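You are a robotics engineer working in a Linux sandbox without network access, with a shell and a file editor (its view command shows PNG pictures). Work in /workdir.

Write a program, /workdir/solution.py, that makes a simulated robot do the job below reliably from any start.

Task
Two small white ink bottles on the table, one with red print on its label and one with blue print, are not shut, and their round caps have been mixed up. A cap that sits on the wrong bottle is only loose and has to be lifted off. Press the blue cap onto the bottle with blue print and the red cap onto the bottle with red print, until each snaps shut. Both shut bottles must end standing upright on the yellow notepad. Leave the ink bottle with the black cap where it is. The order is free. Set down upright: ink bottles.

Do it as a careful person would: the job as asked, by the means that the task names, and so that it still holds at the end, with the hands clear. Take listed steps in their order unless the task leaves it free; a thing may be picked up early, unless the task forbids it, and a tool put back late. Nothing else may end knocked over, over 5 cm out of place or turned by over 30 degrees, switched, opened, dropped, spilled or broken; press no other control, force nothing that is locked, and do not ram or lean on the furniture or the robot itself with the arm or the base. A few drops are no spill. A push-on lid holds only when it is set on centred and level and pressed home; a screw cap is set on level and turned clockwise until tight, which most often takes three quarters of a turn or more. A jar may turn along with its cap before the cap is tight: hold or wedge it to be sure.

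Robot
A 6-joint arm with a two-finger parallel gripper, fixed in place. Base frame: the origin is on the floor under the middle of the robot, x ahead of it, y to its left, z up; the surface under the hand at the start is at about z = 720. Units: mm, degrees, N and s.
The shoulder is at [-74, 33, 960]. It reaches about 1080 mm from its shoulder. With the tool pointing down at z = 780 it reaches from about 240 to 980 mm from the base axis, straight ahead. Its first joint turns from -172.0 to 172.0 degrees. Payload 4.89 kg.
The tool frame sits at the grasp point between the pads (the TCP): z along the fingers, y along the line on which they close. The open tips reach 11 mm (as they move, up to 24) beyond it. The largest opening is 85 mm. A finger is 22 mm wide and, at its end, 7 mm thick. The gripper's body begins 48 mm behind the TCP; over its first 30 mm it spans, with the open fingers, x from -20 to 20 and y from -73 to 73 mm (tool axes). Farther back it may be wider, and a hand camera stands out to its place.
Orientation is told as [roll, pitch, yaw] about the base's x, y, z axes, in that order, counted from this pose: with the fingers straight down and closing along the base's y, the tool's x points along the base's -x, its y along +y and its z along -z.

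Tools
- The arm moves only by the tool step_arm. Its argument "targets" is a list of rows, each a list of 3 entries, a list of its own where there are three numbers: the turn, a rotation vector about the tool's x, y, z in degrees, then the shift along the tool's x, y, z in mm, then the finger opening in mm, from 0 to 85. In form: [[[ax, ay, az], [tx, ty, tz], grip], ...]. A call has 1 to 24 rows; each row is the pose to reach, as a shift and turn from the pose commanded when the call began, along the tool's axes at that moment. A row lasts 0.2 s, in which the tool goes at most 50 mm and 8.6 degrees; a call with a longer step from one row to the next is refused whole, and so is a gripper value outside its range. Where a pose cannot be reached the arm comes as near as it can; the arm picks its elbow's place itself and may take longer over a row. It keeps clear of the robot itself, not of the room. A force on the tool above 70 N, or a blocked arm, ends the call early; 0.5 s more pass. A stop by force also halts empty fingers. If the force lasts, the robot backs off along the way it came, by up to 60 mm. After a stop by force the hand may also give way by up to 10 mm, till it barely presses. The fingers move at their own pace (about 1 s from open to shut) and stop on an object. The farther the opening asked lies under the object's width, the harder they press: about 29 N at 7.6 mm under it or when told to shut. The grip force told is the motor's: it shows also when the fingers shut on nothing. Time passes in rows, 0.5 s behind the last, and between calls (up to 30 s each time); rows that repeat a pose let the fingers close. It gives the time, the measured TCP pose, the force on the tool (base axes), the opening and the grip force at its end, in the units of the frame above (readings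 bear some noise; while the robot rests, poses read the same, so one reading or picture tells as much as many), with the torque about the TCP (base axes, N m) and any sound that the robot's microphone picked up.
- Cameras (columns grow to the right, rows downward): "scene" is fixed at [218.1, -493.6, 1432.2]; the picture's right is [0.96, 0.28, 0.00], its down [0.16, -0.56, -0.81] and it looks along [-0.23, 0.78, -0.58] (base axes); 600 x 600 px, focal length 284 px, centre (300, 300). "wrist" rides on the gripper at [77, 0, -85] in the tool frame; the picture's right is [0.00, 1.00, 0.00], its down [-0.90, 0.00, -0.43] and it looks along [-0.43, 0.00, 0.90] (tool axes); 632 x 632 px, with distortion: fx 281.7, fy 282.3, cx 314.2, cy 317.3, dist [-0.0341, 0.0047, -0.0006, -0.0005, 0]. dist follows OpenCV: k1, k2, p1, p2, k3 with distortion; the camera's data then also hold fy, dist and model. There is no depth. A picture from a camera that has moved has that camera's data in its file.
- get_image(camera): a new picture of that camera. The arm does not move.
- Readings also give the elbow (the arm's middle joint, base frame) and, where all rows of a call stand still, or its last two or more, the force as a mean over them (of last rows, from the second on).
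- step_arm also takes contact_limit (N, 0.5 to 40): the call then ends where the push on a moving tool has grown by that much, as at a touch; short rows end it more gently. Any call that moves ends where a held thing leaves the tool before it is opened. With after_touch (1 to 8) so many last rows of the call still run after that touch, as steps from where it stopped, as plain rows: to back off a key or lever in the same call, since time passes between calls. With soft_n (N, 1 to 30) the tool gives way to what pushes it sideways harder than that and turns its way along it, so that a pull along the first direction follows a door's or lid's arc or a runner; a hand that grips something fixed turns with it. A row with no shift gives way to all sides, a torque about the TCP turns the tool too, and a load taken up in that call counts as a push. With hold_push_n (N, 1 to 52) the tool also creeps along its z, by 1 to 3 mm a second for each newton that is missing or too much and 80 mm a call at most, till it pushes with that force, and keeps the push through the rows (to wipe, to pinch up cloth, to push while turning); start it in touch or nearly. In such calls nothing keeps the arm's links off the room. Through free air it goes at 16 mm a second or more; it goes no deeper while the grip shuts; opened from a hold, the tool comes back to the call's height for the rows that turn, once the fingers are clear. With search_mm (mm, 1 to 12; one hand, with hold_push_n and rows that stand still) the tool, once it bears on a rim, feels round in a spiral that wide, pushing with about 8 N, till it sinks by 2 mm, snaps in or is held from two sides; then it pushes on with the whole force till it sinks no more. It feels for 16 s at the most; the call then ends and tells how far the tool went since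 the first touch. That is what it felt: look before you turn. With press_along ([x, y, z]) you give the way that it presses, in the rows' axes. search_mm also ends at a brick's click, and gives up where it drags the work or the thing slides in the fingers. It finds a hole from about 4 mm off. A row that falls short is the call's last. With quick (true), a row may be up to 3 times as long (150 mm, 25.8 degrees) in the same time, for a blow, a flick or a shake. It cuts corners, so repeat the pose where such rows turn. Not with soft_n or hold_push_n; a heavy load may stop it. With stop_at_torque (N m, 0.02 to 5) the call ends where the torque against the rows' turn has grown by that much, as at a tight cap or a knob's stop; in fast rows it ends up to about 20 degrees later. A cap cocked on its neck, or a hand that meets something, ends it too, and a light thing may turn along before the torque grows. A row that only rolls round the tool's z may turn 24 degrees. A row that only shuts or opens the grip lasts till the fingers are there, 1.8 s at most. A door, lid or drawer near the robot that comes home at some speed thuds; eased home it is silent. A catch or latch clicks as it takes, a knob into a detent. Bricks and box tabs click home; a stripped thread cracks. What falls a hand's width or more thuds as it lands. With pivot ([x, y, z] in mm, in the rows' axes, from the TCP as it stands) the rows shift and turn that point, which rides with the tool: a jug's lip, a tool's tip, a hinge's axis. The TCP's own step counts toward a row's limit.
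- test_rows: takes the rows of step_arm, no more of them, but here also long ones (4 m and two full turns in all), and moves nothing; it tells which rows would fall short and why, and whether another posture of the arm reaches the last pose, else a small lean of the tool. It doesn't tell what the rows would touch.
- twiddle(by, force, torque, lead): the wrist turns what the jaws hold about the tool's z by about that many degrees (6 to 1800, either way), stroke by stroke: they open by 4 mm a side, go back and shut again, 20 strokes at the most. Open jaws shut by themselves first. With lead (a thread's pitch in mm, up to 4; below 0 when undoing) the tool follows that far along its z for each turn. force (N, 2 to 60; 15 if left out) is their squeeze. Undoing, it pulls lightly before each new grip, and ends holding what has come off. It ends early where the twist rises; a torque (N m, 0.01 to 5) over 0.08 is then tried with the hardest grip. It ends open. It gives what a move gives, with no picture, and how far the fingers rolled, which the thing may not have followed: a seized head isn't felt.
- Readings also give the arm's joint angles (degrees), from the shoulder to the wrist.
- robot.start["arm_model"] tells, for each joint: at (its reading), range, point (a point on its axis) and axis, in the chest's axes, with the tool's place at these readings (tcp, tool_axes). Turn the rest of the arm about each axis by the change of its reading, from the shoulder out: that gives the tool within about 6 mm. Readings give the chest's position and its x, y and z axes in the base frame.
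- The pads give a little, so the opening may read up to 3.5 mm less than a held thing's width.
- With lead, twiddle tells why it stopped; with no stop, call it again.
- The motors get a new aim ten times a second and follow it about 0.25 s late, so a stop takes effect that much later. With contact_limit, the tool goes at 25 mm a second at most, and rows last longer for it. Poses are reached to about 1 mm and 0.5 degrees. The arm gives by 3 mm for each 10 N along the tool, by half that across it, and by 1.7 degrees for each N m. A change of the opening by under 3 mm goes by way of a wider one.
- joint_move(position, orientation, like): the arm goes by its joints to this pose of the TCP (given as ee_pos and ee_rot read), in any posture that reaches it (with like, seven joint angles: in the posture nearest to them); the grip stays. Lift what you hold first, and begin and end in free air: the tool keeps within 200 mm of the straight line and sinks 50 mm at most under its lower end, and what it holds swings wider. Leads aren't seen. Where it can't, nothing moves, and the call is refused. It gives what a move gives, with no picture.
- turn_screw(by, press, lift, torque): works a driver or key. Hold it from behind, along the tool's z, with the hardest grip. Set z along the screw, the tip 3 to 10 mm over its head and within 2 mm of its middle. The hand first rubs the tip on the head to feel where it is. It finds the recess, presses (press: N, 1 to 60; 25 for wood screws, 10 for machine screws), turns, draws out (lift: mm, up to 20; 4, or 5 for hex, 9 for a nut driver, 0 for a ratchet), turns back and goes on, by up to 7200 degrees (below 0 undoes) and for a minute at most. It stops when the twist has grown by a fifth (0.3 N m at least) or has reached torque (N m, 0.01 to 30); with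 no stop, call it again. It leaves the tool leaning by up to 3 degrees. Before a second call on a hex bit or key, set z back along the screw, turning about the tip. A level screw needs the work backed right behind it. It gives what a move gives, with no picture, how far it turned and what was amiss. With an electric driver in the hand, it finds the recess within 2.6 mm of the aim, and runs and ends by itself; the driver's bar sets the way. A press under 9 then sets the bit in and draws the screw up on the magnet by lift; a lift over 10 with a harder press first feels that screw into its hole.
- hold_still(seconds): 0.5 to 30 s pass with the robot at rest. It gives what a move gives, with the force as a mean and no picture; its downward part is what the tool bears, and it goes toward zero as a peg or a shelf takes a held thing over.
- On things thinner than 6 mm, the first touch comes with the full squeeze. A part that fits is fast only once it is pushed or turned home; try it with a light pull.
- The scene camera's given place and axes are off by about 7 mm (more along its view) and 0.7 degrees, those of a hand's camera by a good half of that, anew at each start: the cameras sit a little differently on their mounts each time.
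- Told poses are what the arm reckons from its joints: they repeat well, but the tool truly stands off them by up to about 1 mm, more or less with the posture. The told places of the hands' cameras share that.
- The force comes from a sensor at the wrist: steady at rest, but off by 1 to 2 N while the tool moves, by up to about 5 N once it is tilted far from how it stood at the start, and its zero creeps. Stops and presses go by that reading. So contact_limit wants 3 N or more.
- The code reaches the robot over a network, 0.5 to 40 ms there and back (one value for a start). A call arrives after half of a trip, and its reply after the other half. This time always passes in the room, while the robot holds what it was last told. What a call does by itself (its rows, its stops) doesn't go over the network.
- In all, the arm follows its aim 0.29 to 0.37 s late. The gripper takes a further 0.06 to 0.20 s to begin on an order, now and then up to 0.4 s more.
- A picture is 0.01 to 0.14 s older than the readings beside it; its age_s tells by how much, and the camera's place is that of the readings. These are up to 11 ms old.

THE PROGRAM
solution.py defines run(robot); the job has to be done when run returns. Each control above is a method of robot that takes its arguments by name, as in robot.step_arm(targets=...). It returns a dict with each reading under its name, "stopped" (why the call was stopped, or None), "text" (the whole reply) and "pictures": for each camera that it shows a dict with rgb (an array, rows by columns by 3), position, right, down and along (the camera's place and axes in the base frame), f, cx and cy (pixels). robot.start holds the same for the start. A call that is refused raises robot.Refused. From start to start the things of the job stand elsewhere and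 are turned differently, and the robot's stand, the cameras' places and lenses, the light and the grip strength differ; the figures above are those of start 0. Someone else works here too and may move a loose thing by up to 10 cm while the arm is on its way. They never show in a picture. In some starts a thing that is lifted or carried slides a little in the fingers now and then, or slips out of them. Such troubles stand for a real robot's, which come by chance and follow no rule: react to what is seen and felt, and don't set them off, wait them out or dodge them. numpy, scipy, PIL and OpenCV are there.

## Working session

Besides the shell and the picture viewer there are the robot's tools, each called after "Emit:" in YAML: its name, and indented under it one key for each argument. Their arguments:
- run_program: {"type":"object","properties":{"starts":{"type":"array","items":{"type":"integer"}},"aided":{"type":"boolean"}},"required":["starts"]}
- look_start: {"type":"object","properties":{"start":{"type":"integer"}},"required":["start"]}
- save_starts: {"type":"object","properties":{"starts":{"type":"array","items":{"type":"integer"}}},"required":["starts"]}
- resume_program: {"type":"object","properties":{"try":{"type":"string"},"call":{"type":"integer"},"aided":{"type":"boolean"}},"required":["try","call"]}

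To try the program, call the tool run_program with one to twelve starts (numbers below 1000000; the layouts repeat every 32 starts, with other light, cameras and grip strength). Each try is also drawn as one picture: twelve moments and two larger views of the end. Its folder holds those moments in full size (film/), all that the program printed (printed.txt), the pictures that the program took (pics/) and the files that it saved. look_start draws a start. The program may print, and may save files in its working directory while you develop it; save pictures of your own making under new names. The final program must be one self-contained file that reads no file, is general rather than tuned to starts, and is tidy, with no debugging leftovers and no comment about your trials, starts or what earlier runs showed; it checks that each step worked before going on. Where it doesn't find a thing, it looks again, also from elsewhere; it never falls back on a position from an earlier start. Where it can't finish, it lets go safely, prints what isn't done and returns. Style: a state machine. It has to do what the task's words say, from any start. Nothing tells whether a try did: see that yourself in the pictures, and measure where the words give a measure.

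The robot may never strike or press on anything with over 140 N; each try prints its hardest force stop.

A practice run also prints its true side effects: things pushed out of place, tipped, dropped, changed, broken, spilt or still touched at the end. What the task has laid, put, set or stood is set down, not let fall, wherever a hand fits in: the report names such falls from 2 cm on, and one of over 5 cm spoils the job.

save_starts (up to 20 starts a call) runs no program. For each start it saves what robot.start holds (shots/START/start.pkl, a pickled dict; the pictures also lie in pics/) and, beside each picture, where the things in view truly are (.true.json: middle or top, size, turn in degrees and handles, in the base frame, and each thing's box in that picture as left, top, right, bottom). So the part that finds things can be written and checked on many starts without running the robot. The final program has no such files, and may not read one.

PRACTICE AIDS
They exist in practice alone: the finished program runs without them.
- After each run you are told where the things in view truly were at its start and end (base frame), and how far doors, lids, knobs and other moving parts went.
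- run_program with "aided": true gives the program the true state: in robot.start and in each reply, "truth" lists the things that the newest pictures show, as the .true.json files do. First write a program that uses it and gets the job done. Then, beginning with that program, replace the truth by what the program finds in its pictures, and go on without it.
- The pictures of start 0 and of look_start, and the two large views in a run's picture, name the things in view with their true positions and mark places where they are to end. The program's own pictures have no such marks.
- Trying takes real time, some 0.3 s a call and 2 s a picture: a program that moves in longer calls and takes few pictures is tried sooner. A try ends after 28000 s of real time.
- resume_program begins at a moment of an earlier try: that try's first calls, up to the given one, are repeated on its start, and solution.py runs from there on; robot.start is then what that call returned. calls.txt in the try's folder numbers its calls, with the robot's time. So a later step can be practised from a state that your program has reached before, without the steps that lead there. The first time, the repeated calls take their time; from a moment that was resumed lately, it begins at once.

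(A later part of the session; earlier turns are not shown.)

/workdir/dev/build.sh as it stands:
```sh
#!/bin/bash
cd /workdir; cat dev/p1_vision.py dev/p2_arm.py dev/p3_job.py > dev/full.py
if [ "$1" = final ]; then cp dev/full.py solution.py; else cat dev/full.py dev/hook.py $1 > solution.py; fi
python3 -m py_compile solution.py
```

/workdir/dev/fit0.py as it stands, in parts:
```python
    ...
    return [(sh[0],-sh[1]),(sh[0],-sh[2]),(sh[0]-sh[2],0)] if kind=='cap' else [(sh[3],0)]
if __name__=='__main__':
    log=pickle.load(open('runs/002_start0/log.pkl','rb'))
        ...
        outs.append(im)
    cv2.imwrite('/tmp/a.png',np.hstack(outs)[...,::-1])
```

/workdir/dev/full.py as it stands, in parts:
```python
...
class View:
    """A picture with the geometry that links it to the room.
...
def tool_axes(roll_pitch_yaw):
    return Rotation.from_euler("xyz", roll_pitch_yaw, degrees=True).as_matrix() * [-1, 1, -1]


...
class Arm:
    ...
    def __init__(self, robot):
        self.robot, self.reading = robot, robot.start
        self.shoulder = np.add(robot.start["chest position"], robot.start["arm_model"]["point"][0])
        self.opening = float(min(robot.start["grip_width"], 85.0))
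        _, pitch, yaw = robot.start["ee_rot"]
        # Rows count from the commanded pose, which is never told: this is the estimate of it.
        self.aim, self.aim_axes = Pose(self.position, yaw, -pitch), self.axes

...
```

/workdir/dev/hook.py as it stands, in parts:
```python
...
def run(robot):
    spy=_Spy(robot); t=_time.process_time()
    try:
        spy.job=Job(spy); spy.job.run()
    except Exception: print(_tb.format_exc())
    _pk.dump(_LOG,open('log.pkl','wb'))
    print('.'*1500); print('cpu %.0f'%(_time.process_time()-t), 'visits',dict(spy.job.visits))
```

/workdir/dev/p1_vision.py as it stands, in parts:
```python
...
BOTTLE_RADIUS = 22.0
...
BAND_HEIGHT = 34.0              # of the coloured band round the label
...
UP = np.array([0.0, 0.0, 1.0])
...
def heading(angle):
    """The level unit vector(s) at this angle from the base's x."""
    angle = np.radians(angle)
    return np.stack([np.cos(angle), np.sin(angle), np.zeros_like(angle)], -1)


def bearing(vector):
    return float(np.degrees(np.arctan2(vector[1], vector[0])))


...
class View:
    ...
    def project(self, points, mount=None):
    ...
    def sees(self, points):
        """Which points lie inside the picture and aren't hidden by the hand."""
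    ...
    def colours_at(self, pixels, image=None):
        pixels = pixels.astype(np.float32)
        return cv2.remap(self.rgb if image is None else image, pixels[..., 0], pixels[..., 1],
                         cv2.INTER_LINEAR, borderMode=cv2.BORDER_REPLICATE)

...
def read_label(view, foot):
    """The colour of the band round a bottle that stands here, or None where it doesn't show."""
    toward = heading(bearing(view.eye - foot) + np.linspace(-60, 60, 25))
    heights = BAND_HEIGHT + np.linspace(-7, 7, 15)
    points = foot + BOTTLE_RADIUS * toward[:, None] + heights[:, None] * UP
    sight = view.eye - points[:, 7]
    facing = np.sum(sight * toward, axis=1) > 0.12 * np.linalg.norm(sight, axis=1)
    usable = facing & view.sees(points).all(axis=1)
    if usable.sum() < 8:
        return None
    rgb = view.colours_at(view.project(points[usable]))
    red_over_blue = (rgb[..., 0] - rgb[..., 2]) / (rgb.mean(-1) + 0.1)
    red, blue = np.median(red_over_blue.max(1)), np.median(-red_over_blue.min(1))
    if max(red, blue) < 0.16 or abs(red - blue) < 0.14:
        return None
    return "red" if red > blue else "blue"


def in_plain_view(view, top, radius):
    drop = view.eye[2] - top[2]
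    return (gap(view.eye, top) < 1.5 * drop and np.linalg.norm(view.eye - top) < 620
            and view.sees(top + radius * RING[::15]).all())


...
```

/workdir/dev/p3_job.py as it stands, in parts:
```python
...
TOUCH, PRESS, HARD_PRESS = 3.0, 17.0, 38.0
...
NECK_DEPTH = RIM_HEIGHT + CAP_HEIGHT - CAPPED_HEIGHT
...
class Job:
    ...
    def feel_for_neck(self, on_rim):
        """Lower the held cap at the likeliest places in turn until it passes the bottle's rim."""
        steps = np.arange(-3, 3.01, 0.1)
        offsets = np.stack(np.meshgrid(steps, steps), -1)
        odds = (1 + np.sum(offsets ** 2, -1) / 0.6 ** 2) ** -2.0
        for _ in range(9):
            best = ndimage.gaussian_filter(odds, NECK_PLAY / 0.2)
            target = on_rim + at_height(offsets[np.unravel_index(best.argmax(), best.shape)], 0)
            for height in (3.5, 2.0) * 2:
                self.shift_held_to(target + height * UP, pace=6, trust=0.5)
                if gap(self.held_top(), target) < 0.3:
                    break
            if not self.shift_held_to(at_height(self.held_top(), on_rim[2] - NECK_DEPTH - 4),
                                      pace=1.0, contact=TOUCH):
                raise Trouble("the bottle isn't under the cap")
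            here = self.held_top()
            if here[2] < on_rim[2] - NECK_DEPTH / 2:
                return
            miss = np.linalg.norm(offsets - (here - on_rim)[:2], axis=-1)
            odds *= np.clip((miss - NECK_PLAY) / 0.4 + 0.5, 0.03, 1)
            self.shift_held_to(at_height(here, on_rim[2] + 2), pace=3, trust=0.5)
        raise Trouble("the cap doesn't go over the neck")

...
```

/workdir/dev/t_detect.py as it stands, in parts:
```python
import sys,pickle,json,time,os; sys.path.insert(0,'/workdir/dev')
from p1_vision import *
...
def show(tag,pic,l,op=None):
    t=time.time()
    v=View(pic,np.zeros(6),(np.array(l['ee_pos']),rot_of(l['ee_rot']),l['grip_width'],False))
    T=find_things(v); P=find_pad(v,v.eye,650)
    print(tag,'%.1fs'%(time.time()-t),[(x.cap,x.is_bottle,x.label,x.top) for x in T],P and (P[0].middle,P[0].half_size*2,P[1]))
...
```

Emit:
run_program:
  starts: [0]
  aided: true

```text
start 0: the program ran to its end; ended at 834 s after 533 calls; force stops 0; side effects: none; picture: runs/008_start0/film.png
truly, at the start (base frame, mm): ink refill pot middle [137.0, 565.0, 748.0], turned -46.0 degrees; ink refill pot middle [200.0, 480.0, 748.0], turned 0.0 degrees; test log pad middle [198.0, 796.0, 724.0], turned -79.0 degrees; refill pot cap middle [200.0, 480.0, 772.0], turned 0.0 degrees; ruler middle [-190.0, 588.0, 721.0], turned 2.0 degrees; refill pot cap middle [300.0, 670.0, 727.0], turned 0.0 degrees; refill pot cap middle [410.0, 490.0, 772.0], turned 0.0 degrees; ink refill pot middle [410.0, 490.0, 748.0], turned 0.0 degrees
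truly, at the end (base frame, mm): ink refill pot middle [157.0, 768.0, 756.0], turned -45.0 degrees; ink refill pot middle [200.0, 481.0, 748.0], turned 0.0 degrees; test log pad middle [198.0, 796.0, 724.0], turned -79.0 degrees; marker cap middle [-468.0, 641.0, 732.0], turned 92.0 degrees; ruler middle [-190.0, 588.0, 721.0], turned 2.0 degrees; marker cap middle [-468.0, 578.0, 732.0], turned -92.0 degrees; marker middle [-517.0, 608.0, 731.0], turned 88.0 degrees; tray of untested markers middle [-520.0, 625.0, 727.0], turned 0.0 degrees; marker middle [-523.0, 641.0, 731.0], turned 92.0 degrees; marker middle [-523.0, 578.0, 731.0], turned -92.0 degrees; paper strip middle [-176.0, 831.0, 724.0], its own corners [[-222.0, 682.0, 720.0], [-129.0, 683.0, 738.0], [-132.0, 980.0, 733.0], [-226.0, 979.0, 720.0]], 100% lying open; marker cap middle [-572.0, 608.0, 732.0], turned 88.0 degrees
 None, [158.5, 769.0, 786.5])]
  #526 822.7 p[577.7, 235.4, 1020.5] r[0.0, -0.2, 24.3] f[0.4, 0.1, -0.5] g85.1/0 ['mean force: [0.38, -0.77, -0.2]']
  #527 picture
     saw [('black', 'B', None, [410.6, 492.0, 778.5])]
  #528 825.2 p[734.0, 306.2, 1020.2] r[0.2, -11.8, 24.3] f[0.4, -0.2, -0.1] g85.1/0 ['mean force: [1.44, 0.32, 0.04]']
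  #529 picture
     saw []
  #530 831.2 p[-229.3, 488.6, 1016.1] r[0.1, 0.3, 120.3] f[1.1, -0.3, -0.6] g85.1/0 ['mean force: [-0.06, -0.13, -0.42]']
  #531 picture
     saw []
  #532 833.5 p[-315.0, 638.0, 1020.5] r[-0.2, -11.9, 120.7] f[0.7, -0.4, -0.9] g85.1/0 ['mean force: [-0.02, 0.53, -0.56]']
  #533 picture
     saw []
survey: not all things were found
STATE give_up red
Not done: the blue bottle isn't seen to stand on the notepad; the red bottle isn't seen to stand on the notepad.
............................................................................................................................................................................................................................................................................................................................................................................................................................................................................................................................................................................................................................................................................................................................................................................................................................................................................................................................................................................................................................................................................................................................................................................................................................................................................................................................................................................................................................................................................................................................................................
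cpu 117 visits {'survey': 16, 'calibrate': 1, 'plan': 7, 'take_cap': 2, 'set_cap': 2, 'press_cap': 2, 'push_cap': 1, 'take_bottle': 2, 'carry_bottle': 1, 'recover': 15}
```

```bash
cd /workdir && cat > dev/show.sh <<'E'
#!/bin/bash
# show.sh run from to
f=$(ls -d /workdir/runs/$1*)/printed.txt
grep -v -E '^\.\.\.|picture$' $f | sed -e "s/\['mean force: \([^']*\)'\]/m\1/" -e 's/the force on the tool changed by as much as was aske/TOUCH/' | sed -n "${2:-1},${3:-200}p" | cut -c1-${4:-200}
E
cat > dev/states.sh <<'E'
#!/bin/bash
for r in "$@"; do for d in /workdir/runs/$r*; do echo "== $(basename $d)"; grep -v -E '^\.\.\.|^  ' $d/printed.txt | sed -e 's/^STATE //' | grep -v '^plan' | cut -c1-160 | tr '\n' '|' | cut -c1-${W:-1200}; echo; done; done
E
chmod +x dev/*.sh; dev/states.sh 008; dev/show.sh 008 1 215 170
```

```text
== 008_start0
survey None|calibrate None|take_cap blue|set_cap blue|press_cap blue|push_cap blue|take_cap red|set_cap red|press_cap red|take_bottle blue|carry_bottle blue|take_bottle red|survey red|survey: not all things were found|recover red|survey red|survey: not all things were found|recover red|survey red|survey: not all things were found|recover red|survey red|survey: not all things were found|recover red|survey red|survey: not all things were found|recover red|survey red|survey: not all things were found|recover red|survey red|survey: not all things were found|recover red|survey red|survey: not all things were found|recover red|survey red|survey: not all things were found|recover red|survey red|survey: not all things were found|recover red|survey red|survey: not all things were found|recover red|survey red|survey: not all things were found|recover red|survey red|survey: not all things were found|recover red|survey red|survey: not all things were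 found|recover red|survey red|survey: not all things were found|give_up red|Not done: the blue bottle isn't seen to stand on the notepad; the red bottle isn't seen to stand on the notepad.|cpu 117 visits {'survey': 16, 'calibrate': 1, 'plan': 7, 't

STATE survey None
  #1 3.8 p[150.4, 563.0, 1020.2] r[0.2, 0.0, 80.8] f[0.0, -0.2, -0.4] g85.1/0 m[0.12, -0.24, -0.38]
     saw [('blue', 'B', None, [202.9, 482.4, 778.5]), ('red', '-', None, [302.2, 669.9, 733.4]), (None, 'B', None, [140.9, 566.5, 776.0]), ('black', 'B', None, [409.9, 49
  #3 6.5 p[177.8, 730.4, 1019.5] r[0.0, -12.0, 80.7] f[0.7, 0.4, -0.2] g85.1/0 m[0.8, 1.03, 0.16]
     saw [('red', '-', None, [302.0, 673.0, 733.4])]
  #5 9.5 p[195.8, 455.0, 875.3] r[-0.1, -20.1, 73.6] f[1.1, 1.1, 0.1] g85.1/0 m[1.16, 0.16, -0.13]
     saw [('blue', 'B', 'red', [202.7, 479.7, 778.5]), (None, 'B', 'blue', [141.6, 562.7, 776.0])]
     pad (array([193.51, 790.43, 728.  ]), array([186.64, 144.92]), 10.784300804138185)
STATE calibrate None
  #7 11.0 p[194.2, 452.5, 904.8] r[-0.1, -20.1, 73.6] f[1.2, 0.7, -0.4] g85.1/0 m[0.91, 0.48, -0.4]
     saw [('blue', 'B', 'red', [203.1, 480.0, 778.5]), ('red', '-', None, [302.7, 668.0, 733.4]), (None, 'B', None, [362.8, 470.2, 776.0]), (None, 'B', 'blue', [141.8, 56
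  #9 14.3 p[186.9, 492.1, 858.6] r[-0.1, -10.1, 143.2] f[0.6, -0.7, -0.4] g85.1/0 m[0.6, -0.37, -0.41]
     saw [('blue', 'B', 'red', [202.3, 482.8, 778.5]), ('red', '-', None, [299.7, 669.5, 733.4]), (None, 'B', 'blue', [141.0, 565.6, 776.0])]
  #11 17.4 p[154.5, 564.0, 832.5] r[0.1, 0.3, 73.6] f[-0.2, -0.4, 0.3] g85.1/0 m[-0.27, -0.15, 0.16]
     saw [('blue', 'B', 'red', [200.4, 482.2, 778.5]), (None, 'B', 'blue', [140.0, 564.5, 776.0])]
  #13 19.5 p[289.9, 523.8, 834.5] r[0.1, 0.3, 73.7] f[-0.2, -0.3, -0.1] g85.1/0 m[0.38, -0.45, -0.13]
     saw [('blue', 'B', 'red', [205.8, 480.6, 778.5]), ('red', '-', None, [302.9, 666.3, 733.4]), (None, 'B', 'blue', [144.8, 562.4, 776.0]), ('black', 'B', None, [408.6,
  #15 21.5 p[200.5, 472.0, 874.1] r[-0.1, -20.1, 73.5] f[1.4, 0.4, 0.0] g85.1/0 m[0.75, -0.01, 0.33]
     saw [('blue', 'B', 'red', [202.7, 479.8, 778.5]), (None, 'B', 'blue', [141.8, 562.8, 776.0])]
  #17 24.7 p[223.4, 481.2, 858.1] r[-0.3, -10.1, 3.4] f[-0.3, 0.2, 0.5] g85.1/0 m[-0.33, 0.19, 0.28]
     saw [('blue', 'B', 'red', [200.5, 479.0, 778.5]), (None, 'B', 'blue', [139.9, 561.8, 776.0])]
  #19 27.9 p[199.5, 467.0, 934.0] r[0.5, -0.2, 73.4] f[0.5, -0.3, -0.5] g85.1/0 m[0.08, -0.31, -0.15]
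     saw [('blue', 'B', 'red', [203.1, 479.9, 778.5]), ('red', '-', None, [302.4, 667.6, 733.4]), (None, 'B', 'blue', [141.5, 563.6, 776.0])]
     mount [ 1.66  1.3  -5.02  0.14  0.2   0.04]
STATE plan None
STATE take_cap blue
  #21 30.1 p[137.3, 535.5, 901.8] r[-0.5, -20.1, 81.8] f[1.3, 0.3, -0.3] g85.1/0 m[0.83, 0.79, -0.07]
     saw [('blue', 'B', 'red', [200.3, 481.0, 778.5]), ('red', '-', None, [300.7, 670.9, 733.4]), (None, 'B', 'blue', [137.5, 566.1, 776.0])]
  #23 32.2 p[192.7, 454.0, 904.9] r[0.3, -19.9, 73.7] f[0.6, 1.1, -0.3] g85.1/0 m[1.04, 0.06, -0.29]
     saw [('blue', 'B', 'red', [200.7, 480.9, 778.5]), ('red', '-', None, [301.1, 671.2, 733.4]), (None, 'B', 'blue', [137.8, 566.2, 776.0]), ('black', 'B', None, [411.1,
  #25 34.3 p[260.9, 506.9, 823.9] r[-0.1, 0.3, 73.8] f[0.1, -0.4, 0.5] g52.4/0 m[0.46, -0.05, -0.36]
  #27 36.0 p[164.7, 535.3, 822.9] r[-0.1, 0.2, 73.8] f[0.3, -0.3, 0.2] g52.4/0 m[-0.34, 0.11, 0.05]
     measured blue [200.64 481.11 778.02]
  #29 37.5 p[200.4, 481.2, 819.3] r[-0.1, 0.2, 73.8] f[0.0, 0.5, 0.2] g52.4/0 m[0.35, -0.24, 0.15]
  #30 39.8 p[200.9, 480.8, 788.6] r[-0.1, 0.2, 73.8] f[0.1, -0.3, 0.0] g52.4/0 
  #32 41.5 p[200.9, 480.8, 788.6] r[-0.1, 0.2, 73.8] f[0.0, -0.4, 0.1] g31.5/29 m[-0.05, -0.38, 0.02]
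     grasped [-0.28  0.33 10.47]
  #33 43.8 p[200.7, 481.0, 804.6] r[-0.1, 0.2, 73.8] f[0.5, -0.3, -0.5] g31.5/29 m[0.43, -0.21, -0.35] TRUE cap in hand [ 1.09  0.42 17.6 ] tilt 0
STATE plan blue
STATE set_cap blue
  #34 45.3 p[200.8, 481.0, 822.7] r[-0.1, 0.2, 73.8] f[-0.4, -0.3, -0.5] g31.5/30 m[-0.27, -0.53, -0.22] TRUE cap in hand [ 1.12  0.52 17.7 ] tilt 0
  #35 47.4 p[192.8, 601.0, 822.8] r[0.0, 0.2, 82.3] f[0.1, -0.7, 0.0] g31.2/29 m[-0.06, 0.08, 0.0] TRUE cap in hand [ 1.05  0.66 12.8 ] tilt 0
  #37 49.3 p[93.6, 614.4, 822.1] r[0.0, 0.2, 82.3] f[0.4, 0.1, 0.0] g31.2/29 m[-0.07, -0.05, 0.11] TRUE cap in hand [ 1.42  0.41 13.11] tilt 0
     measured None [137.6  566.09 776.8 ]
     held [-0.12 -0.49  6.07] None
  #39 51.0 p[136.9, 565.8, 850.8] r[0.0, 0.2, 81.8] f[-0.3, 0.5, 0.2] g31.2/30 m[0.02, -0.04, 0.28] TRUE cap in hand [ 0.73 -0.21 12.8 ] tilt 0
     held [-0.08 -0.31  6.52] None
  #41 54.0 p[137.7, 566.5, 800.4] r[0.0, 0.2, 81.8] f[-0.2, -0.2, 0.7] g31.2/29 m[-0.06, 0.0, 0.38] TRUE cap in hand [ 1.54  0.48 12.41] tilt 0
  #42 55.3 p[137.9, 566.6, 798.3] r[0.0, 0.2, 81.8] f[-0.3, -0.3, 1.0] g31.2/29 m[-0.26, -0.38, 0.66] TRUE cap in hand [ 1.67  0.66 12.31] tilt 0
  #43 56.5 p[137.2, 565.4, 800.4] r[0.0, 0.2, 81.8] f[0.3, 0.0, 0.2] g31.2/29 m[0.04, -0.06, 0.15] TRUE cap in hand [ 1.37 -0.   12.4 ] tilt 0
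  #44 57.8 p[137.3, 566.3, 798.7] r[0.0, 0.1, 81.8] f[0.0, 0.0, -0.4] g31.2/29 m[-0.09, 0.1, -0.11] TRUE cap in hand [ 1.31  0.11 12.7 ] tilt 0
  #45 61.1 p[137.6, 566.4, 787.9] r[0.0, 0.1, 81.8] f[0.1, 0.3, 0.9] g31.2/29 ['stopped in row 14: the force on the tool changed by as much as was ask'] TRUE cap in hand 
STATE press_cap blue
  #46 63.4 p[137.5, 566.4, 787.9] r[0.0, 0.1, 81.8] f[0.1, -0.1, 1.0] g31.2/29 ['stopped in row 9: TOUCH'] TRUE cap in hand [ 1.43  0.3  12.9 ] tilt 0
  #47 64.8 p[137.5, 566.4, 787.9] r[0.0, 0.1, 81.8] f[0.0, -0.3, 0.1] g51.7/0 m[0.07, -0.12, 0.32] TRUE cap in hand [ 1.43  0.3  14.9 ] tilt 0
  #48 66.7 p[137.3, 565.8, 819.0] r[0.0, 0.1, 81.8] f[-0.2, 0.3, -0.5] g51.7/0 m[-0.05, 0.15, -0.49]
STATE plan blue
STATE push_cap blue
  #49 68.4 p[133.8, 537.8, 905.8] r[-0.2, -20.2, 82.3] f[1.3, 0.5, -0.7] g85.1/0 m[1.04, 0.41, -0.12]
     saw [('blue', 'B', 'blue', [138.0, 567.1, 778.5]), ('red', '-', None, [301.1, 671.0, 733.4]), (None, 'B', 'red', [200.9, 480.9, 776.0])]
  #51 70.5 p[192.8, 601.9, 823.5] r[0.1, -0.1, 82.2] f[0.0, -0.7, -0.2] g85.1/0 m[0.3, -0.03, -0.61]
  #53 72.2 p[94.4, 615.0, 823.5] r[0.1, -0.2, 82.3] f[0.4, 0.0, -0.1] g85.1/0 m[-0.12, 0.22, -0.25]
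     measured blue [137.7  566.34 779.5 ]
  #55 74.4 p[94.6, 615.0, 822.8] r[0.1, -0.2, 82.3] f[0.2, -0.1, -0.1] g0.0/22 m[0.3, -0.04, -0.15]
  #56 75.8 p[137.5, 567.1, 822.5] r[0.1, 0.1, 82.3] f[-0.3, 0.0, 0.2] g0.0/22 m[0.21, -0.45, 0.05]
  #57 77.5 p[137.7, 565.9, 805.9] r[0.1, 0.1, 82.3] f[-0.2, -0.1, -0.2] g0.0/21 m[-0.18, 0.08, -0.21]
  #58 82.5 p[138.0, 567.1, 802.5] r[0.0, -0.2, 82.3] f[-0.2, -0.4, 3.2] g0.0/19 ['heard: snap', 'stopped in row 21: the force on the tool changed by as much as was ask']
  #59 83.9 p[138.1, 566.2, 821.1] r[0.0, -0.2, 82.3] f[-0.2, -0.1, -0.7] g0.0/22 m[-0.05, -0.32, -0.37]
STATE plan blue
STATE take_cap red
  #60 85.2 p[138.3, 566.2, 822.3] r[0.0, -0.2, 82.3] f[-0.1, 0.2, -0.6] g0.0/22 m[0.12, 0.09, -0.52]
  #61 87.1 p[192.0, 453.8, 903.2] r[0.1, -20.0, 73.9] f[1.1, 0.8, -0.6] g85.1/0 m[0.87, 0.08, -0.1]
     saw [('blue', 'B', 'blue', [138.2, 567.6, 778.5]), ('red', '-', None, [301.0, 671.3, 733.4]), (None, 'B', 'red', [200.7, 481.1, 776.0]), ('black', 'B', None, [411.0,
  #63 89.5 p[292.3, 643.9, 859.4] r[-0.4, -20.0, 70.2] f[0.8, 0.5, -0.4] g85.1/0 m[1.43, 1.36, -0.32]
     saw [('red', '-', None, [300.9, 670.8, 733.4])]
  #65 91.5 p[362.5, 693.2, 818.6] r[0.3, -0.1, 70.2] f[-0.7, -0.2, 0.3] g52.4/0 m[-0.13, 0.16, -0.2]
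  #67 93.2 p[267.9, 727.5, 818.3] r[0.3, -0.1, 70.2] f[0.4, 0.0, -0.5] g52.4/0 m[0.01, 0.09, -0.24]
     measured red [300.69 671.2  732.82]
  #69 94.8 p[301.0, 670.9, 819.6] r[0.2, 0.1, 70.2] f[0.0, 0.6, 0.1] g52.4/0 m[0.02, -0.16, -0.13]
  #70 99.2 p[300.2, 671.3, 744.7] r[0.2, 0.1, 70.3] f[0.4, -0.1, -0.1] g52.4/0 
  #72 101.0 p[300.2, 671.3, 744.7] r[0.2, 0.1, 70.3] f[0.2, 0.1, -0.2] g31.5/29 m[0.28, 0.0, -0.11]
     grasped [-0.09 -0.56 11.71]
  #73 103.2 p[300.2, 671.2, 760.2] r[0.2, 0.1, 70.3] f[0.0, 0.2, -0.2] g31.5/29 m[0.08, 0.01, -0.24] TRUE cap in hand [ 1.5   0.66 18.21] tilt 0
STATE plan red
STATE set_cap red
  #74 105.7 p[300.0, 671.1, 823.0] r[0.2, 0.1, 70.3] f[0.3, 0.1, 0.0] g31.5/29 m[0.11, 0.03, 0.05] TRUE cap in hand [ 1.34  0.51 18.  ] tilt 0
  #75 108.2 p[260.5, 507.7, 823.0] r[-0.3, 0.4, 73.4] f[0.2, 0.1, 0.0] g31.5/29 m[0.03, -0.41, -0.2] TRUE cap in hand [ 1.65  0.09 18.01] tilt 1
  #77 110.1 p[164.6, 534.8, 823.2] r[-0.2, 0.4, 73.9] f[0.5, -0.1, 0.1] g31.5/29 m[-0.14, 0.01, 0.02] TRUE cap in hand [ 1.77  0.14 18.21] tilt 0
     measured None [200.41 481.09 776.43]
     held [ 0.04 -0.05 11.78] None
  #79 111.9 p[201.2, 480.8, 856.0] r[0.0, -0.1, 73.9] f[0.1, 0.5, 0.0] g31.5/29 m[0.27, -0.14, 0.11] TRUE cap in hand [ 0.86 -0.03 18.  ] tilt 0
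     held [-0.14 -0.02 11.62] None
  #81 114.8 p[199.3, 481.4, 804.9] r[0.0, -0.1, 73.9] f[0.4, 0.1, 0.5] g31.5/28 m[0.47, 0.16, 0.21] TRUE cap in hand [ 1.46 -0.1  17.9 ] tilt 0
  #82 116.1 p[201.0, 480.9, 803.8] r[0.0, -0.1, 73.9] f[0.1, -0.2, 0.1] g31.5/29 m[0.16, -0.05, -0.02] TRUE cap in hand [ 1.17  0.71 17.8 ] tilt 0
  #83 117.4 p[200.8, 480.6, 804.8] r[0.0, -0.1, 73.9] f[0.1, 0.0, 0.0] g31.5/28 m[0.1, 0.15, 0.04] TRUE cap in hand [ 0.83  0.6  17.8 ] tilt 0
  #84 118.7 p[199.9, 481.2, 803.0] r[0.0, -0.1, 73.9] f[0.0, -0.2, 0.3] g31.5/29 m[0.17, -0.13, 0.15] TRUE cap in hand [ 1.43  0.53 18.  ] tilt 0
  #85 122.1 p[199.7, 481.0, 791.2] r[0.0, -0.1, 73.9] f[0.4, 0.0, 0.5] g31.5/29 ['stopped in row 15: the force on the tool changed by as much as was ask'] TRUE cap in han
STATE press_cap red
  #86 124.6 p[200.1, 481.6, 790.2] r[0.1, -0.1, 73.9] f[0.5, 0.1, 0.3] g31.5/29 ['heard: snap', 'stopped in row 10: the force on the tool changed by as much as was ask'] 
  #87 126.1 p[200.0, 481.6, 790.2] r[0.1, -0.1, 73.9] f[0.3, 0.1, 0.0] g52.1/0 m[0.35, 0.0, -0.1] TRUE cap in hand [ 0.61 -0.2  18.2 ] tilt 0
  #88 127.8 p[200.4, 481.2, 818.4] r[0.1, -0.1, 73.9] f[0.6, -0.2, -0.4] g52.1/0 m[0.17, -0.19, -0.32]
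STATE plan red
STATE take_bottle blue
  #89 130.4 p[190.6, 777.4, 972.2] r[0.1, 0.1, 80.6] f[0.2, -0.6, -0.1] g84.7/0 m[-0.15, -0.03, 0.47]
     saw []
     pad (array([189.95, 795.23, 728.  ]), array([188.91, 145.02]), 10.840305328369139)
  #91 133.2 p[134.0, 539.7, 906.0] r[0.1, -20.0, 82.2] f[1.2, 0.6, -0.4] g84.7/0 m[1.26, -0.02, -0.05]
     saw [('blue', 'B', 'blue', [138.2, 567.4, 778.5]), ('red', 'B', 'red', [200.4, 481.8, 778.5])]
  #93 135.2 p[193.5, 602.1, 822.7] r[0.1, -0.1, 81.9] f[-0.2, 0.1, -0.3] g52.1/0 m[0.38, 0.34, -0.54]
  #95 137.0 p[94.8, 615.5, 823.5] r[0.1, -0.1, 81.9] f[0.9, 0.0, -0.2] g52.1/0 m[0.34, 0.05, -0.08]
     measured blue [138.24 567.24 778.61]
  #97 138.5 p[138.5, 567.6, 819.7] r[0.1, -0.1, 81.9] f[0.1, 0.0, 0.2] g52.1/0 m[0.4, -0.44, -0.08]
  #98 140.8 p[138.1, 567.6, 789.5] r[0.1, -0.1, 81.9] f[0.4, -0.4, 0.1] g52.1/0 
  #100 142.9 p[138.1, 567.6, 789.5] r[0.1, -0.1, 81.9] f[0.6, -0.3, 0.6] g31.2/29 m[0.48, -0.29, 0.44]
     grasped [ 0.37 -0.21 10.98]
  #101 145.4 p[138.0, 567.5, 808.2] r[0.1, -0.1, 81.9] f[0.3, -0.1, -0.8] g31.2/29 m[0.2, -0.27, -0.85] TRUE cap in hand [ 1.52 -0.24 17.2 ] tilt 0
     held [ 0.34 -0.17 10.88] None
STATE carry_bottle blue
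  #103 149.3 p[158.3, 769.3, 807.8] r[0.1, 0.2, 82.9] f[-0.2, -0.6, -0.8] g31.2/29 m[0.06, -0.12, -0.34] TRUE cap in hand [ 1.26  0.11 17.8 ] tilt 0
     held [ 0.41 -0.52 10.95] None
  #105 152.0 p[157.9, 769.4, 797.6] r[0.1, 0.1, 82.9] f[0.1, 0.4, 0.6] g31.2/28 ['stopped in row 11: the force on the tool changed by as much as was ask'] TRUE cap in han
  #106 153.5 p[157.9, 769.4, 797.6] r[0.1, 0.1, 82.9] f[0.1, 0.2, -0.3] g51.7/0 m[0.18, 0.23, 0.06] TRUE cap in hand [ 1.47  0.69 17.6 ] tilt 0
  #107 155.2 p[157.8, 769.1, 818.5] r[0.1, 0.1, 82.9] f[0.4, 0.0, -0.7] g51.7/0 m[0.44, -0.2, -0.43]
STATE plan blue
STATE take_bottle red
  #108 157.1 p[187.7, 781.5, 973.6] r[-0.2, -0.2, 80.4] f[0.2, -0.5, -0.3] g85.1/0 m[0.18, -0.75, 0.2]
     saw [('blue', 'B', 'red', [158.4, 769.1, 786.5])]
     pad (array([190.07, 795.35, 728.  ]), array([188.52, 144.82]), 10.784297943115234)
STATE survey red
  #110 159.8 p[232.6, 543.5, 1020.1] r[-0.2, 0.1, 72.7] f[0.3, 0.1, 0.0] g85.1/0 m[0.47, -0.78, -0.18]
     saw [('red', 'B', None, [200.2, 482.0, 778.5]), ('black', 'B', None, [410.5, 491.2, 778.5])]
  #112 162.3 p[284.1, 706.0, 1020.3] r[0.3, -11.8, 72.2] f[1.3, -0.1, -0.3] g85.1/0 m[1.21, 0.76, 0.2]
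     saw [('blue', 'B', None, [155.8, 773.1, 778.5])]
  #114 164.7 p[199.4, 782.9, 972.9] r[0.0, -0.4, 79.9] f[0.4, -0.5, -0.3] g85.1/0 m[0.08, -0.44, -0.06]
     saw [('blue', 'B', 'red', [157.6, 770.9, 778.5])]
     pad (array([190.23, 795.25, 728.  ]), array([188.47, 145.03]), 10.885526657104492)
  #116 167.9 p[192.2, 454.6, 875.9] r[-0.4, -19.8, 73.7] f[1.6, 0.5, 0.1] g85.1/0 m[1.54, -0.36, 0.08]
     saw [('red', 'B', 'red', [200.3, 481.7, 778.5])]
  #118 170.6 p[439.0, 426.8, 1018.5] r[0.1, 0.0, 48.6] f[0.0, -0.3, -0.3] g85.1/0 m[0.19, -0.67, 0.19]
     saw [('red', 'B', 'red', [200.5, 482.0, 778.5]), ('black', 'B', None, [410.7, 491.1, 778.5])]
  #120 173.1 p[551.6, 553.6, 1020.2] r[0.2, -11.6, 48.6] f[0.4, -0.3, -0.5] g85.1/0 m[0.98, 0.55, 0.0]
     saw [('black', 'B', None, [410.8, 491.4, 778.5])]
  #122 177.2 p[-4.1, 567.8, 1017.8] r[-0.3, -0.3, 96.2] f[0.6, 0.0, -0.2] g85.1/0 m[0.2, -0.14, 0.06]
     saw [('red', 'B', 'red', [200.2, 482.0, 778.5])]
  #124 179.7 p[-22.5, 735.4, 1019.5] r[0.3, -11.8, 96.4] f[0.9, 0.0, -0.1] g85.1/0 m[0.77, 1.02, -0.05]
     saw [('blue', 'B', None, [158.3, 769.0, 786.5])]
  #126 182.4 p[155.4, 741.2, 883.8] r[-0.2, -20.3, 82.7] f[1.2, 0.2, -0.3] g85.1/0 m[1.66, 0.59, -0.37]
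     saw [('blue', 'B', None, [158.5, 768.9, 786.5])]
  #128 185.2 p[177.4, 747.1, 883.0] r[0.2, -19.8, 132.7] f[0.7, -0.1, -0.7] g85.1/0 m[0.61, -0.27, -0.67]
     saw [('blue', 'B', None, [158.1, 769.2, 786.5])]
  #130 189.6 p[578.3, 235.8, 1019.1] r[0.1, 0.0, 24.5] f[0.2, 0.1, 0.0] g85.1/0 m[0.51, -0.6, 0.05]
     saw [('black', 'B', None, [410.6, 492.4, 778.5])]
  #132 191.9 p[734.2, 305.5, 1020.4] r[-0.1, -12.0, 24.4] f[0.3, 0.1, 0.3] g85.1/0 m[1.27, 0.34, 0.28]
     saw []
  #134 198.0 p[-228.5, 492.3, 1020.0] r[-0.1, -0.1, 120.4] f[0.4, -0.3, -0.1] g85.1/0 m[-0.47, -0.14, 0.01]
     saw []
  #136 200.3 p[-314.7, 638.2, 1019.6] r[0.1, -12.0, 120.3] f[1.0, 0.0, -0.6] g85.1/0 m[0.57, 0.55, -0.23]
     saw []
survey: not all things were found
STATE recover red
STATE survey red
  #138 204.8 p[232.3, 543.5, 1020.9] r[-0.1, -0.2, 72.6] f[0.1, -0.3, -0.2] g85.1/0 m[0.7, -0.4, -0.05]
     saw [('red', 'B', None, [200.2, 482.0, 778.5]), ('black', 'B', None, [410.2, 491.2, 778.5])]
  #140 207.3 p[283.8, 705.8, 1019.5] r[0.1, -11.6, 72.3] f[0.5, -0.2, -0.4] g85.1/0 m[1.0, 0.69, -0.21]
     saw [('blue', 'B', None, [155.7, 772.9, 778.5])]
  #142 209.7 p[199.5, 782.9, 973.0] r[-0.1, -0.3, 79.6] f[0.9, -0.4, -0.2] g85.1/0 m[0.32, -0.08, -0.12]
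     saw [('blue', 'B', 'red', [157.5, 770.8, 778.5])]
     pad (array([190.03, 795.23, 728.  ]), array([188.47, 145.03]), 10.885526657104492)
  #144 212.8 p[193.5, 454.5, 875.6] r[0.0, -20.0, 74.0] f[1.3, 0.8, -0.6] g85.1/0 m[1.38, -0.34, -0.37]
     saw [('red', 'B', 'red', [200.3, 481.5, 778.5])]
  #146 215.5 p[439.0, 426.8, 1019.3] r[0.0, 0.1, 48.5] f[-0.1, -0.3, -0.3] g85.1/0 m[0.28, -0.36, 0.11]
     saw [('red', 'B', 'red', [200.3, 482.2, 778.5]), ('black', 'B', None, [410.7, 491.3, 778.5])]
  #148 218.0 p[550.6, 553.4, 1020.6] r[0.0, -11.9, 48.5] f[0.6, -0.2, -0.3] g85.1/0 m[1.23, 0.39, -0.13]
     saw [('black', 'B', None, [410.9, 491.5, 778.5])]
  #150 222.2 p[-3.7, 567.4, 1018.9] r[-0.3, 0.1, 96.5] f[1.0, -0.5, -0.1] g85.1/0 m[0.25, -0.42, -0.41]
     saw [('red', 'B', 'red', [200.1, 481.8, 778.5])]
  #152 224.6 p[-22.0, 735.0, 1020.3] r[0.4, -11.9, 96.0] f[1.0, -0.5, -0.8] g85.1/0 m[0.67, 0.98, -0.29]
     saw [('blue', 'B', None, [158.1, 769.1, 786.5])]
  #154 227.2 p[154.9, 741.6, 883.6] r[0.0, -20.1, 82.9] f[0.9, 0.1, -0.9] g85.1/0 m[1.62, 0.6, -0.58]
     saw [('blue', 'B', None, [158.4, 769.1, 786.5])]
  #156 230.0 p[178.4, 748.4, 883.4] r[-0.2, -19.9, 132.5] f[0.5, -0.1, -0.9] g85.1/0 m[0.65, -0.22, -0.9]
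     saw [('blue', 'B', None, [158.4, 768.9, 786.5])]
  #158 234.4 p[580.2, 236.6, 1018.3] r[0.2, -0.2, 24.9] f[0.5, -0.5, -0.6] g85.1/0 m[0.56, -0.75, -0.33]
     saw [('black', 'B', None, [410.5, 492.1, 778.5])]
  #160 236.7 p[734.3, 305.1, 1019.4] r[0.1, -11.9, 24.1] f[0.4, 0.1, 0.0] g85.1/0 m[1.14, 0.45, 0.11]
     saw []
  #162 242.7 p[-229.4, 491.2, 1019.4] r[0.2, 0.2, 120.4] f[0.5, -0.3, -0.3] g85.1/0 m[-0.27, -0.09, -0.44]
     saw []
  #164 245.1 p[-314.5, 638.1, 1020.4] r[-0.2, -11.9, 120.3] f[1.2, -0.4, -0.8] g85.1/0 m[0.61, 0.69, -0.32]
     saw []
survey: not all things were found
STATE recover red
STATE survey red
  #166 249.5 p[232.9, 545.1, 1018.7] r[0.2, -0.1, 72.8] f[0.2, 0.0, -0.2] g85.1/0 m[0.93, -0.3, -0.16]
     saw [('red', 'B', None, [200.2, 482.1, 778.5]), ('black', 'B', None, [410.3, 491.3, 778.5])]
  #168 252.0 p[283.3, 704.9, 1019.2] r[0.0, -11.7, 72.2] f[0.6, 0.3, 0.0] g85.1/0 m[0.94, 0.96, 0.03]
     saw [('blue', 'B', None, [155.7, 773.1, 778.5])]
  #170 254.3 p[202.1, 784.1, 973.1] r[-0.1, -0.3, 79.6] f[0.7, -0.5, -0.5] g85.1/0 m[0.4, -0.15, -0.35]
     saw [('blue', 'B', 'red', [157.5, 771.0, 778.5])]
     pad (array([190.  , 795.27, 728.  ]), array([188.34, 144.61]), 10.619654655456545)
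  #172 257.4 p[193.1, 454.2, 875.8] r[0.2, -19.9, 73.8] f[1.2, 0.3, -0.4] g85.1/0 m[1.39, -0.18, -0.53]
     saw [('red', 'B', 'red', [200.4, 481.6, 778.5])]
  #174 260.2 p[437.7, 426.3, 1020.7] r[-0.2, -0.2, 48.5] f[0.3, 0.1, -0.4] g85.1/0 m[0.53, -0.21, -0.06]
     saw [('red', 'B', 'red', [200.2, 482.2, 778.5]), ('black', 'B', None, [410.7, 491.3, 778.5])]
  #176 262.7 p[551.6, 553.9, 1019.4] r[-0.1, -11.8, 48.5] f[0.6, 0.1, -0.6] g85.1/0 m[1.16, 0.78, -0.28]
     saw [('black', 'B', None, [411.0, 491.2, 778.5])]
  #178 266.9 p[-4.5, 566.8, 1020.8] r[-0.1, -0.2, 96.4] f[0.8, -0.3, -0.2] g85.1/0 m[0.13, -0.24, -0.26]
     saw [('red', 'B', 'red', [200.0, 481.8, 778.5])]
  #180 269.3 p[-21.9, 735.6, 1020.0] r[0.1, -11.9, 96.3] f[1.3, -0.3, -0.8] g85.1/0 m[0.95, 0.54, -0.54]
     saw [('blue', 'B', None, [158.1, 768.7, 786.5])]
  #182 272.0 p[154.5, 741.2, 882.9] r[0.1, -20.1, 82.6] f[1.4, 0.2, -0.6] g85.1/0 m[1.8, 0.31, -0.67]
     saw [('blue', 'B', None, [158.4, 768.9, 786.5])]
  #184 274.7 p[177.2, 747.9, 882.8] r[0.0, -19.9, 132.8] f[1.2, -0.3, -0.9] g85.1/0 m[0.98, -0.23, -0.85]
     saw [('blue', 'B', None, [158.4, 769.0, 786.5])]
  #186 279.1 p[579.4, 235.2, 1019.3] r[0.1, 0.0, 24.2] f[0.6, 0.2, -0.2] g85.1/0 m[0.51, -0.66, -0.15]
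```

```bash
cd /workdir && cat > dev/logs.py <<'E'
import pickle,sys,glob
sys.path.insert(0,'/workdir/dev')
from full import *
np.set_printoptions(precision=2,suppress=True,linewidth=200)
def load(run): return pickle.load(open(glob.glob(f'/workdir/runs/{run}*/log.pkl')[0],'rb'))
def raw(e): return cv2.imdecode(e['rgb'],1)
def view_of(e):
    p=dict(e['pic']); p['rgb']=raw(e); r=e['reading']
    return View(p,e['mount'],(np.array(r['ee_pos']),tool_axes(r['ee_rot']),r['grip_width'],e['held'] is not None))
def sheet(run,ns,out='/tmp/a.png',cols=3,crop=None,scale=1):
    ims=[]
    for e in load(run):
        if e['n'] in ns:
            im=raw(e)[...,::-1].copy()
            if crop: im=im[crop[1]:crop[3],crop[0]:crop[2]]
            im=cv2.resize(im,None,fx=scale,fy=scale,interpolation=cv2.INTER_CUBIC)
            cv2.putText(im,str(e['n']),(5,20),0,.7,(0,0,255),2); ims.append(im)
    while len(ims)%cols: ims.append(ims[0]*0)
    cv2.imwrite(out,np.vstack([np.hstack(ims[i:i+cols]) for i in range(0,len(ims),cols)]))
if __name__=='__main__':
    sheet(sys.argv[1],[int(x) for x in sys.argv[2:]])
E
python3 dev/logs.py 008 40 102 104 109 127 129
```

```text
(no output)
```

View /tmp/a.png

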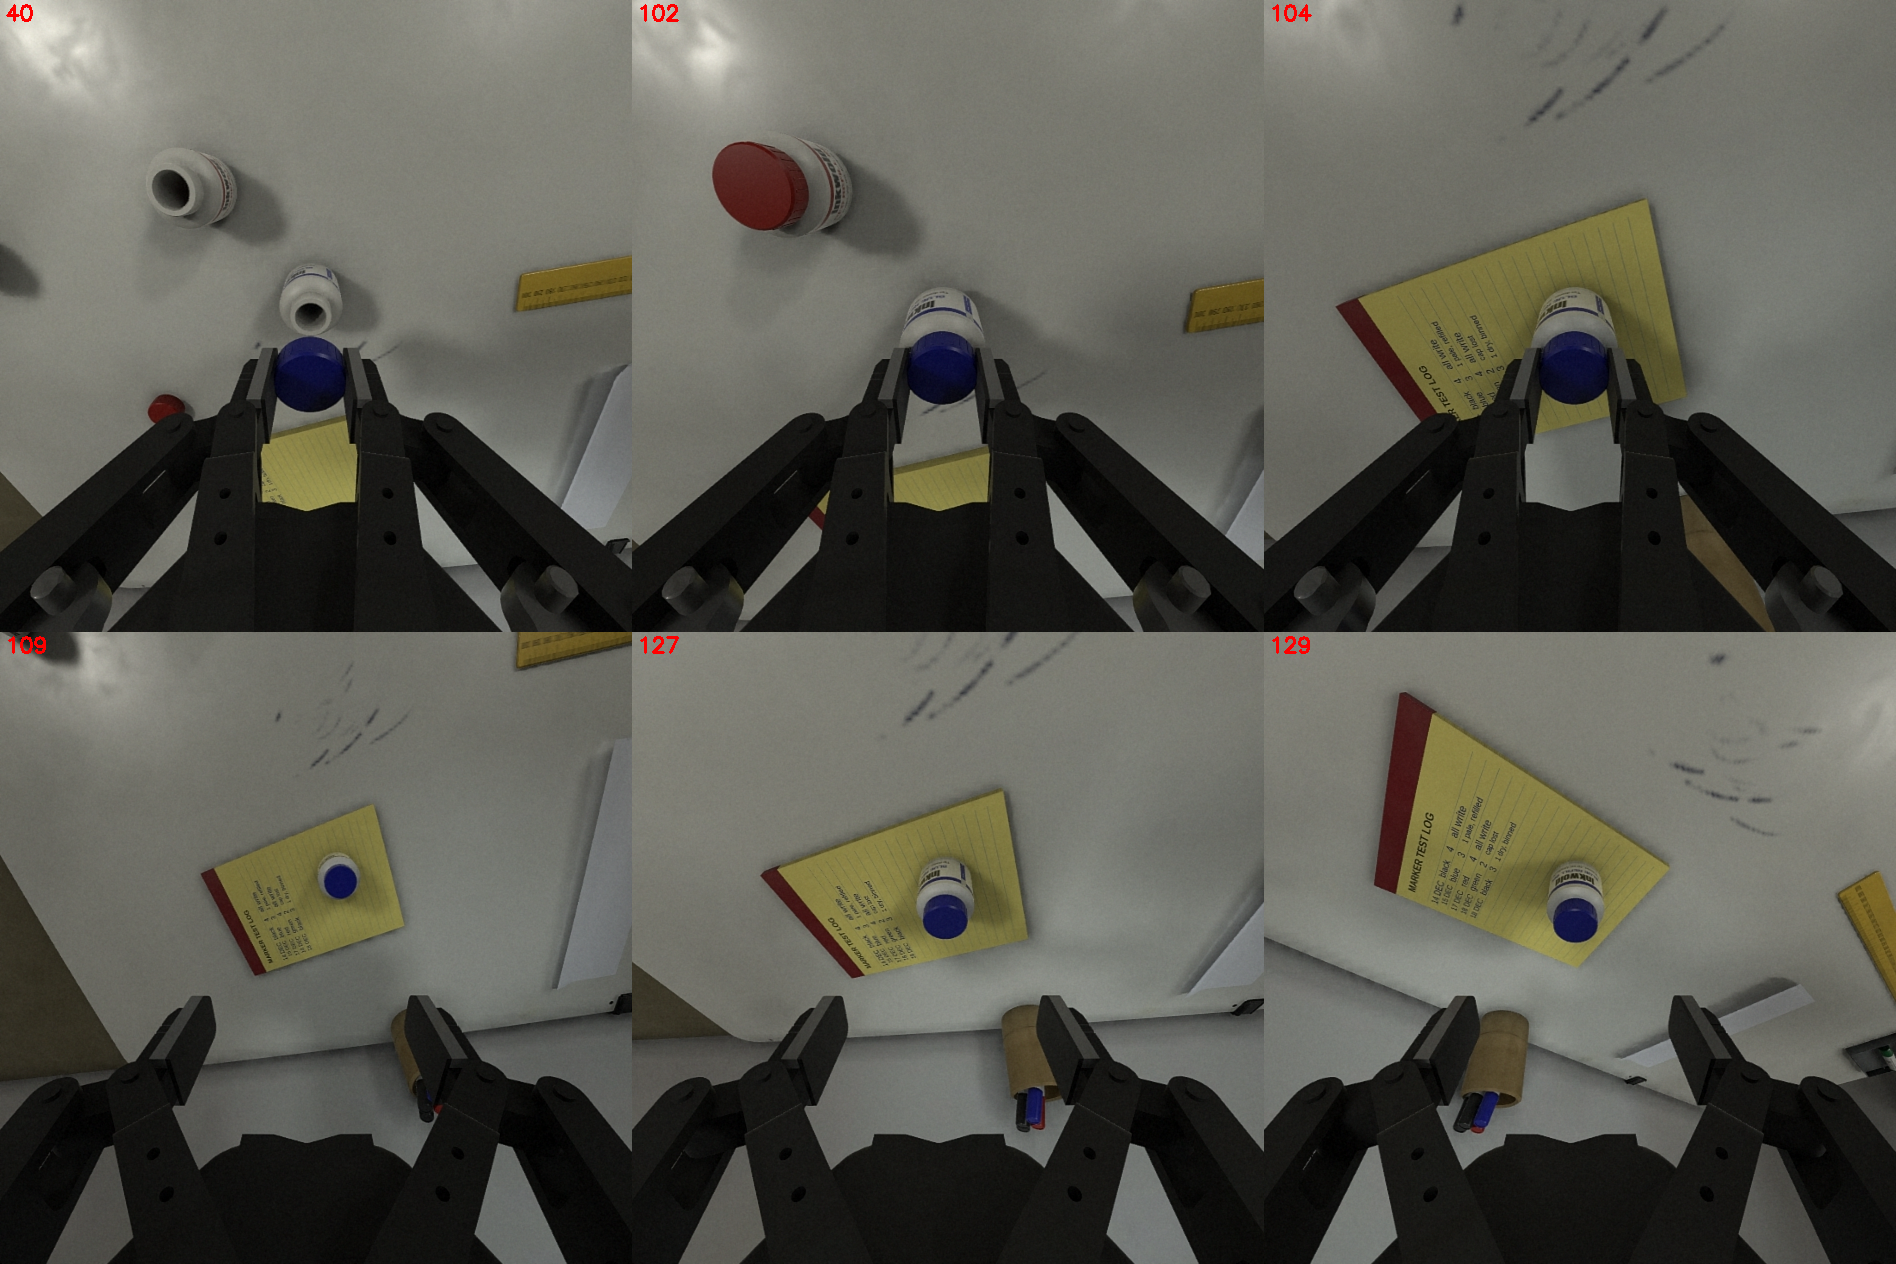

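```bash
cd /workdir && cat > dev/t_label.py <<'E'
from logs import *
def feats(view,foot):
    toward = heading(bearing(view.eye - foot) + np.linspace(-60, 60, 25))
    heights = BAND_HEIGHT + np.linspace(-7, 7, 15)
    points = foot + BOTTLE_RADIUS * toward[:, None] + heights[:, None] * UP
    sight = view.eye - points[:, 7]
    cos=np.sum(sight * toward, axis=1) / np.linalg.norm(sight, axis=1)
    usable = (cos>.12) & view.sees(points).all(axis=1)
    if usable.sum() < 8: return None
    rgb = view.colours_at(view.project(points[usable]))
    px=4*np.median(cos[usable])*282/np.linalg.norm(sight[12])
    m=rgb.mean(-1)+.1
    rg=(rgb[...,0]-rgb[...,1])/m; br=(rgb[...,2]-rgb[...,0])/m; bg=(rgb[...,2]-rgb[...,1])/m
    f=lambda a:np.median(a.max(1)-np.median(a,1))
    g=lambda a:np.median(a.max(1))
    return px,g(rg),f(rg),g(br),f(br),g(bg),f(bg)
for run in sys.argv[1:]:
    rows=[]
    for e in load(run)[:70]:
        v=view_of(e)
        for t in e['truth'] or []:
            if t['name']=='ink refill pot':
                foot=np.array(t['centre'])-28*UP+[.5,1,0]
                if not in_plain_view(v,foot+56*UP,16): continue
                f=feats(v,foot)
                if f: rows.append((round(foot[0]/20),round(foot[1]/20),*np.round(f,2).tolist(),e['n']))
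    for r in sorted(rows): print(r)
E
cd dev && python3 t_label.py 008 | awk 'NR%2==0' | head -70
```

```text
(7, 28, 1.35, 0.02, 0.01, 0.1, 0.06, 0.1, 0.05, 36)
(7, 28, 1.36, 0.02, 0.01, 0.09, 0.04, 0.09, 0.04, 52)
(7, 28, 1.44, 0.01, 0.01, 0.1, 0.05, 0.11, 0.05, 96)
(7, 28, 1.75, 0.01, 0.01, 0.15, 0.13, 0.16, 0.13, 12)
(7, 28, 1.84, 0.02, 0.01, 0.27, 0.23, 0.26, 0.22, 92)
(7, 28, 1.92, 0.02, 0.01, 0.27, 0.21, 0.28, 0.22, 22)
(7, 28, 2.3, 0.02, 0.02, 0.59, 0.53, 0.59, 0.52, 62)
(7, 28, 2.69, 0.01, 0.01, 0.41, 0.36, 0.37, 0.33, 99)
(7, 28, 2.75, 0.01, 0.01, 0.58, 0.53, 0.59, 0.53, 16)
(8, 38, 0.5, 0.03, 0.01, -0.07, 0.07, -0.05, 0.06, 109)
(8, 38, 0.53, 0.04, 0.01, -0.06, 0.07, -0.05, 0.06, 115)
(8, 38, 1.13, 0.04, 0.01, -0.02, 0.04, -0.01, 0.03, 141)
(8, 38, 1.13, 0.04, 0.02, -0.02, 0.04, -0.0, 0.03, 113)
(8, 38, 1.26, 0.03, 0.02, 0.04, 0.06, 0.06, 0.07, 125)
(8, 38, 2.35, 0.03, 0.02, 0.26, 0.29, 0.28, 0.3, 127)
(8, 38, 2.35, 0.05, 0.02, 0.19, 0.24, 0.26, 0.29, 129)
(10, 24, 1.07, 0.1, 0.06, -0.02, 0.03, 0.0, 0.02, 94)
(10, 24, 1.08, 0.11, 0.06, -0.02, 0.03, -0.0, 0.01, 36)
(10, 24, 1.09, 0.1, 0.06, -0.02, 0.04, 0.01, 0.01, 52)
(10, 24, 1.14, 0.25, 0.18, -0.02, 0.06, 0.0, 0.02, 119)
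(10, 24, 1.35, 0.15, 0.09, -0.02, 0.05, 0.01, 0.01, 26)
(10, 24, 1.37, 0.13, 0.08, -0.01, 0.03, 0.01, 0.02, 18)
(10, 24, 1.4, 0.13, 0.07, -0.02, 0.04, 0.01, 0.01, 76)
(10, 24, 1.42, 0.15, 0.08, -0.02, 0.04, 0.01, 0.02, 40)
(10, 24, 1.44, 0.15, 0.08, -0.02, 0.05, 0.01, 0.01, 78)
(10, 24, 1.55, 0.16, 0.12, -0.01, 0.03, 0.01, 0.02, 12)
(10, 24, 1.85, 0.31, 0.22, -0.01, 0.05, 0.01, 0.02, 24)
(10, 24, 1.91, 0.32, 0.25, -0.01, 0.04, 0.01, 0.01, 8)
(10, 24, 2.18, 0.31, 0.26, -0.01, 0.04, 0.01, 0.02, 16)
(10, 24, 2.34, 0.4, 0.36, -0.01, 0.05, 0.01, 0.02, 173)
(10, 24, 2.38, 0.39, 0.33, -0.0, 0.04, 0.01, 0.01, 6)
(10, 24, 2.69, 0.38, 0.33, -0.01, 0.04, 0.01, 0.01, 31)
(21, 25, 0.5, 0.01, 0.01, -0.0, 0.01, -0.0, 0.01, 149)
(21, 25, 0.7, 0.01, 0.01, -0.0, 0.01, 0.0, 0.01, 119)
(21, 25, 1.09, 0.02, 0.01, -0.01, 0.01, -0.0, 0.02, 139)
(21, 25, 1.09, 0.03, 0.02, -0.01, 0.02, 0.0, 0.02, 167)
(21, 25, 1.32, 0.02, 0.01, 0.01, 0.02, 0.01, 0.02, 131)
```

```bash
cd /workdir && python3 - <<'E'
p=open('dev/p1_vision.py').read()
old=p[p.index("    red_over_blue = "):p.index("def in_plain_view")]
p=p.replace(old,'''    over_green = (rgb[..., ::2] - rgb[..., 1:2]) / (rgb.mean(-1, keepdims=True) + 0.1)
    red, blue = np.median(over_green.max(1) - np.maximum(np.median(over_green, 1), 0), axis=0)
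    if max(red, blue) < max(0.11, 2.5 * min(red, blue)):
        return None
    return "red" if red > blue else "blue"


''')
open('dev/p1_vision.py','w').write(p)
j=open('dev/p3_job.py').read()
j=j.replace("if here[2] < on_rim[2] - NECK_DEPTH / 2:","if here[2] < on_rim[2] - 3.0:")
open('dev/p3_job.py','w').write(j)
h=open('dev/hook.py').read()
h=h.replace("print('.'*1500)","print('.'*int(__import__('os').environ.get('DOTS',1500)))")
open('dev/hook.py','w').write(h)
E
dev/build.sh
```

```text
(no output)
```

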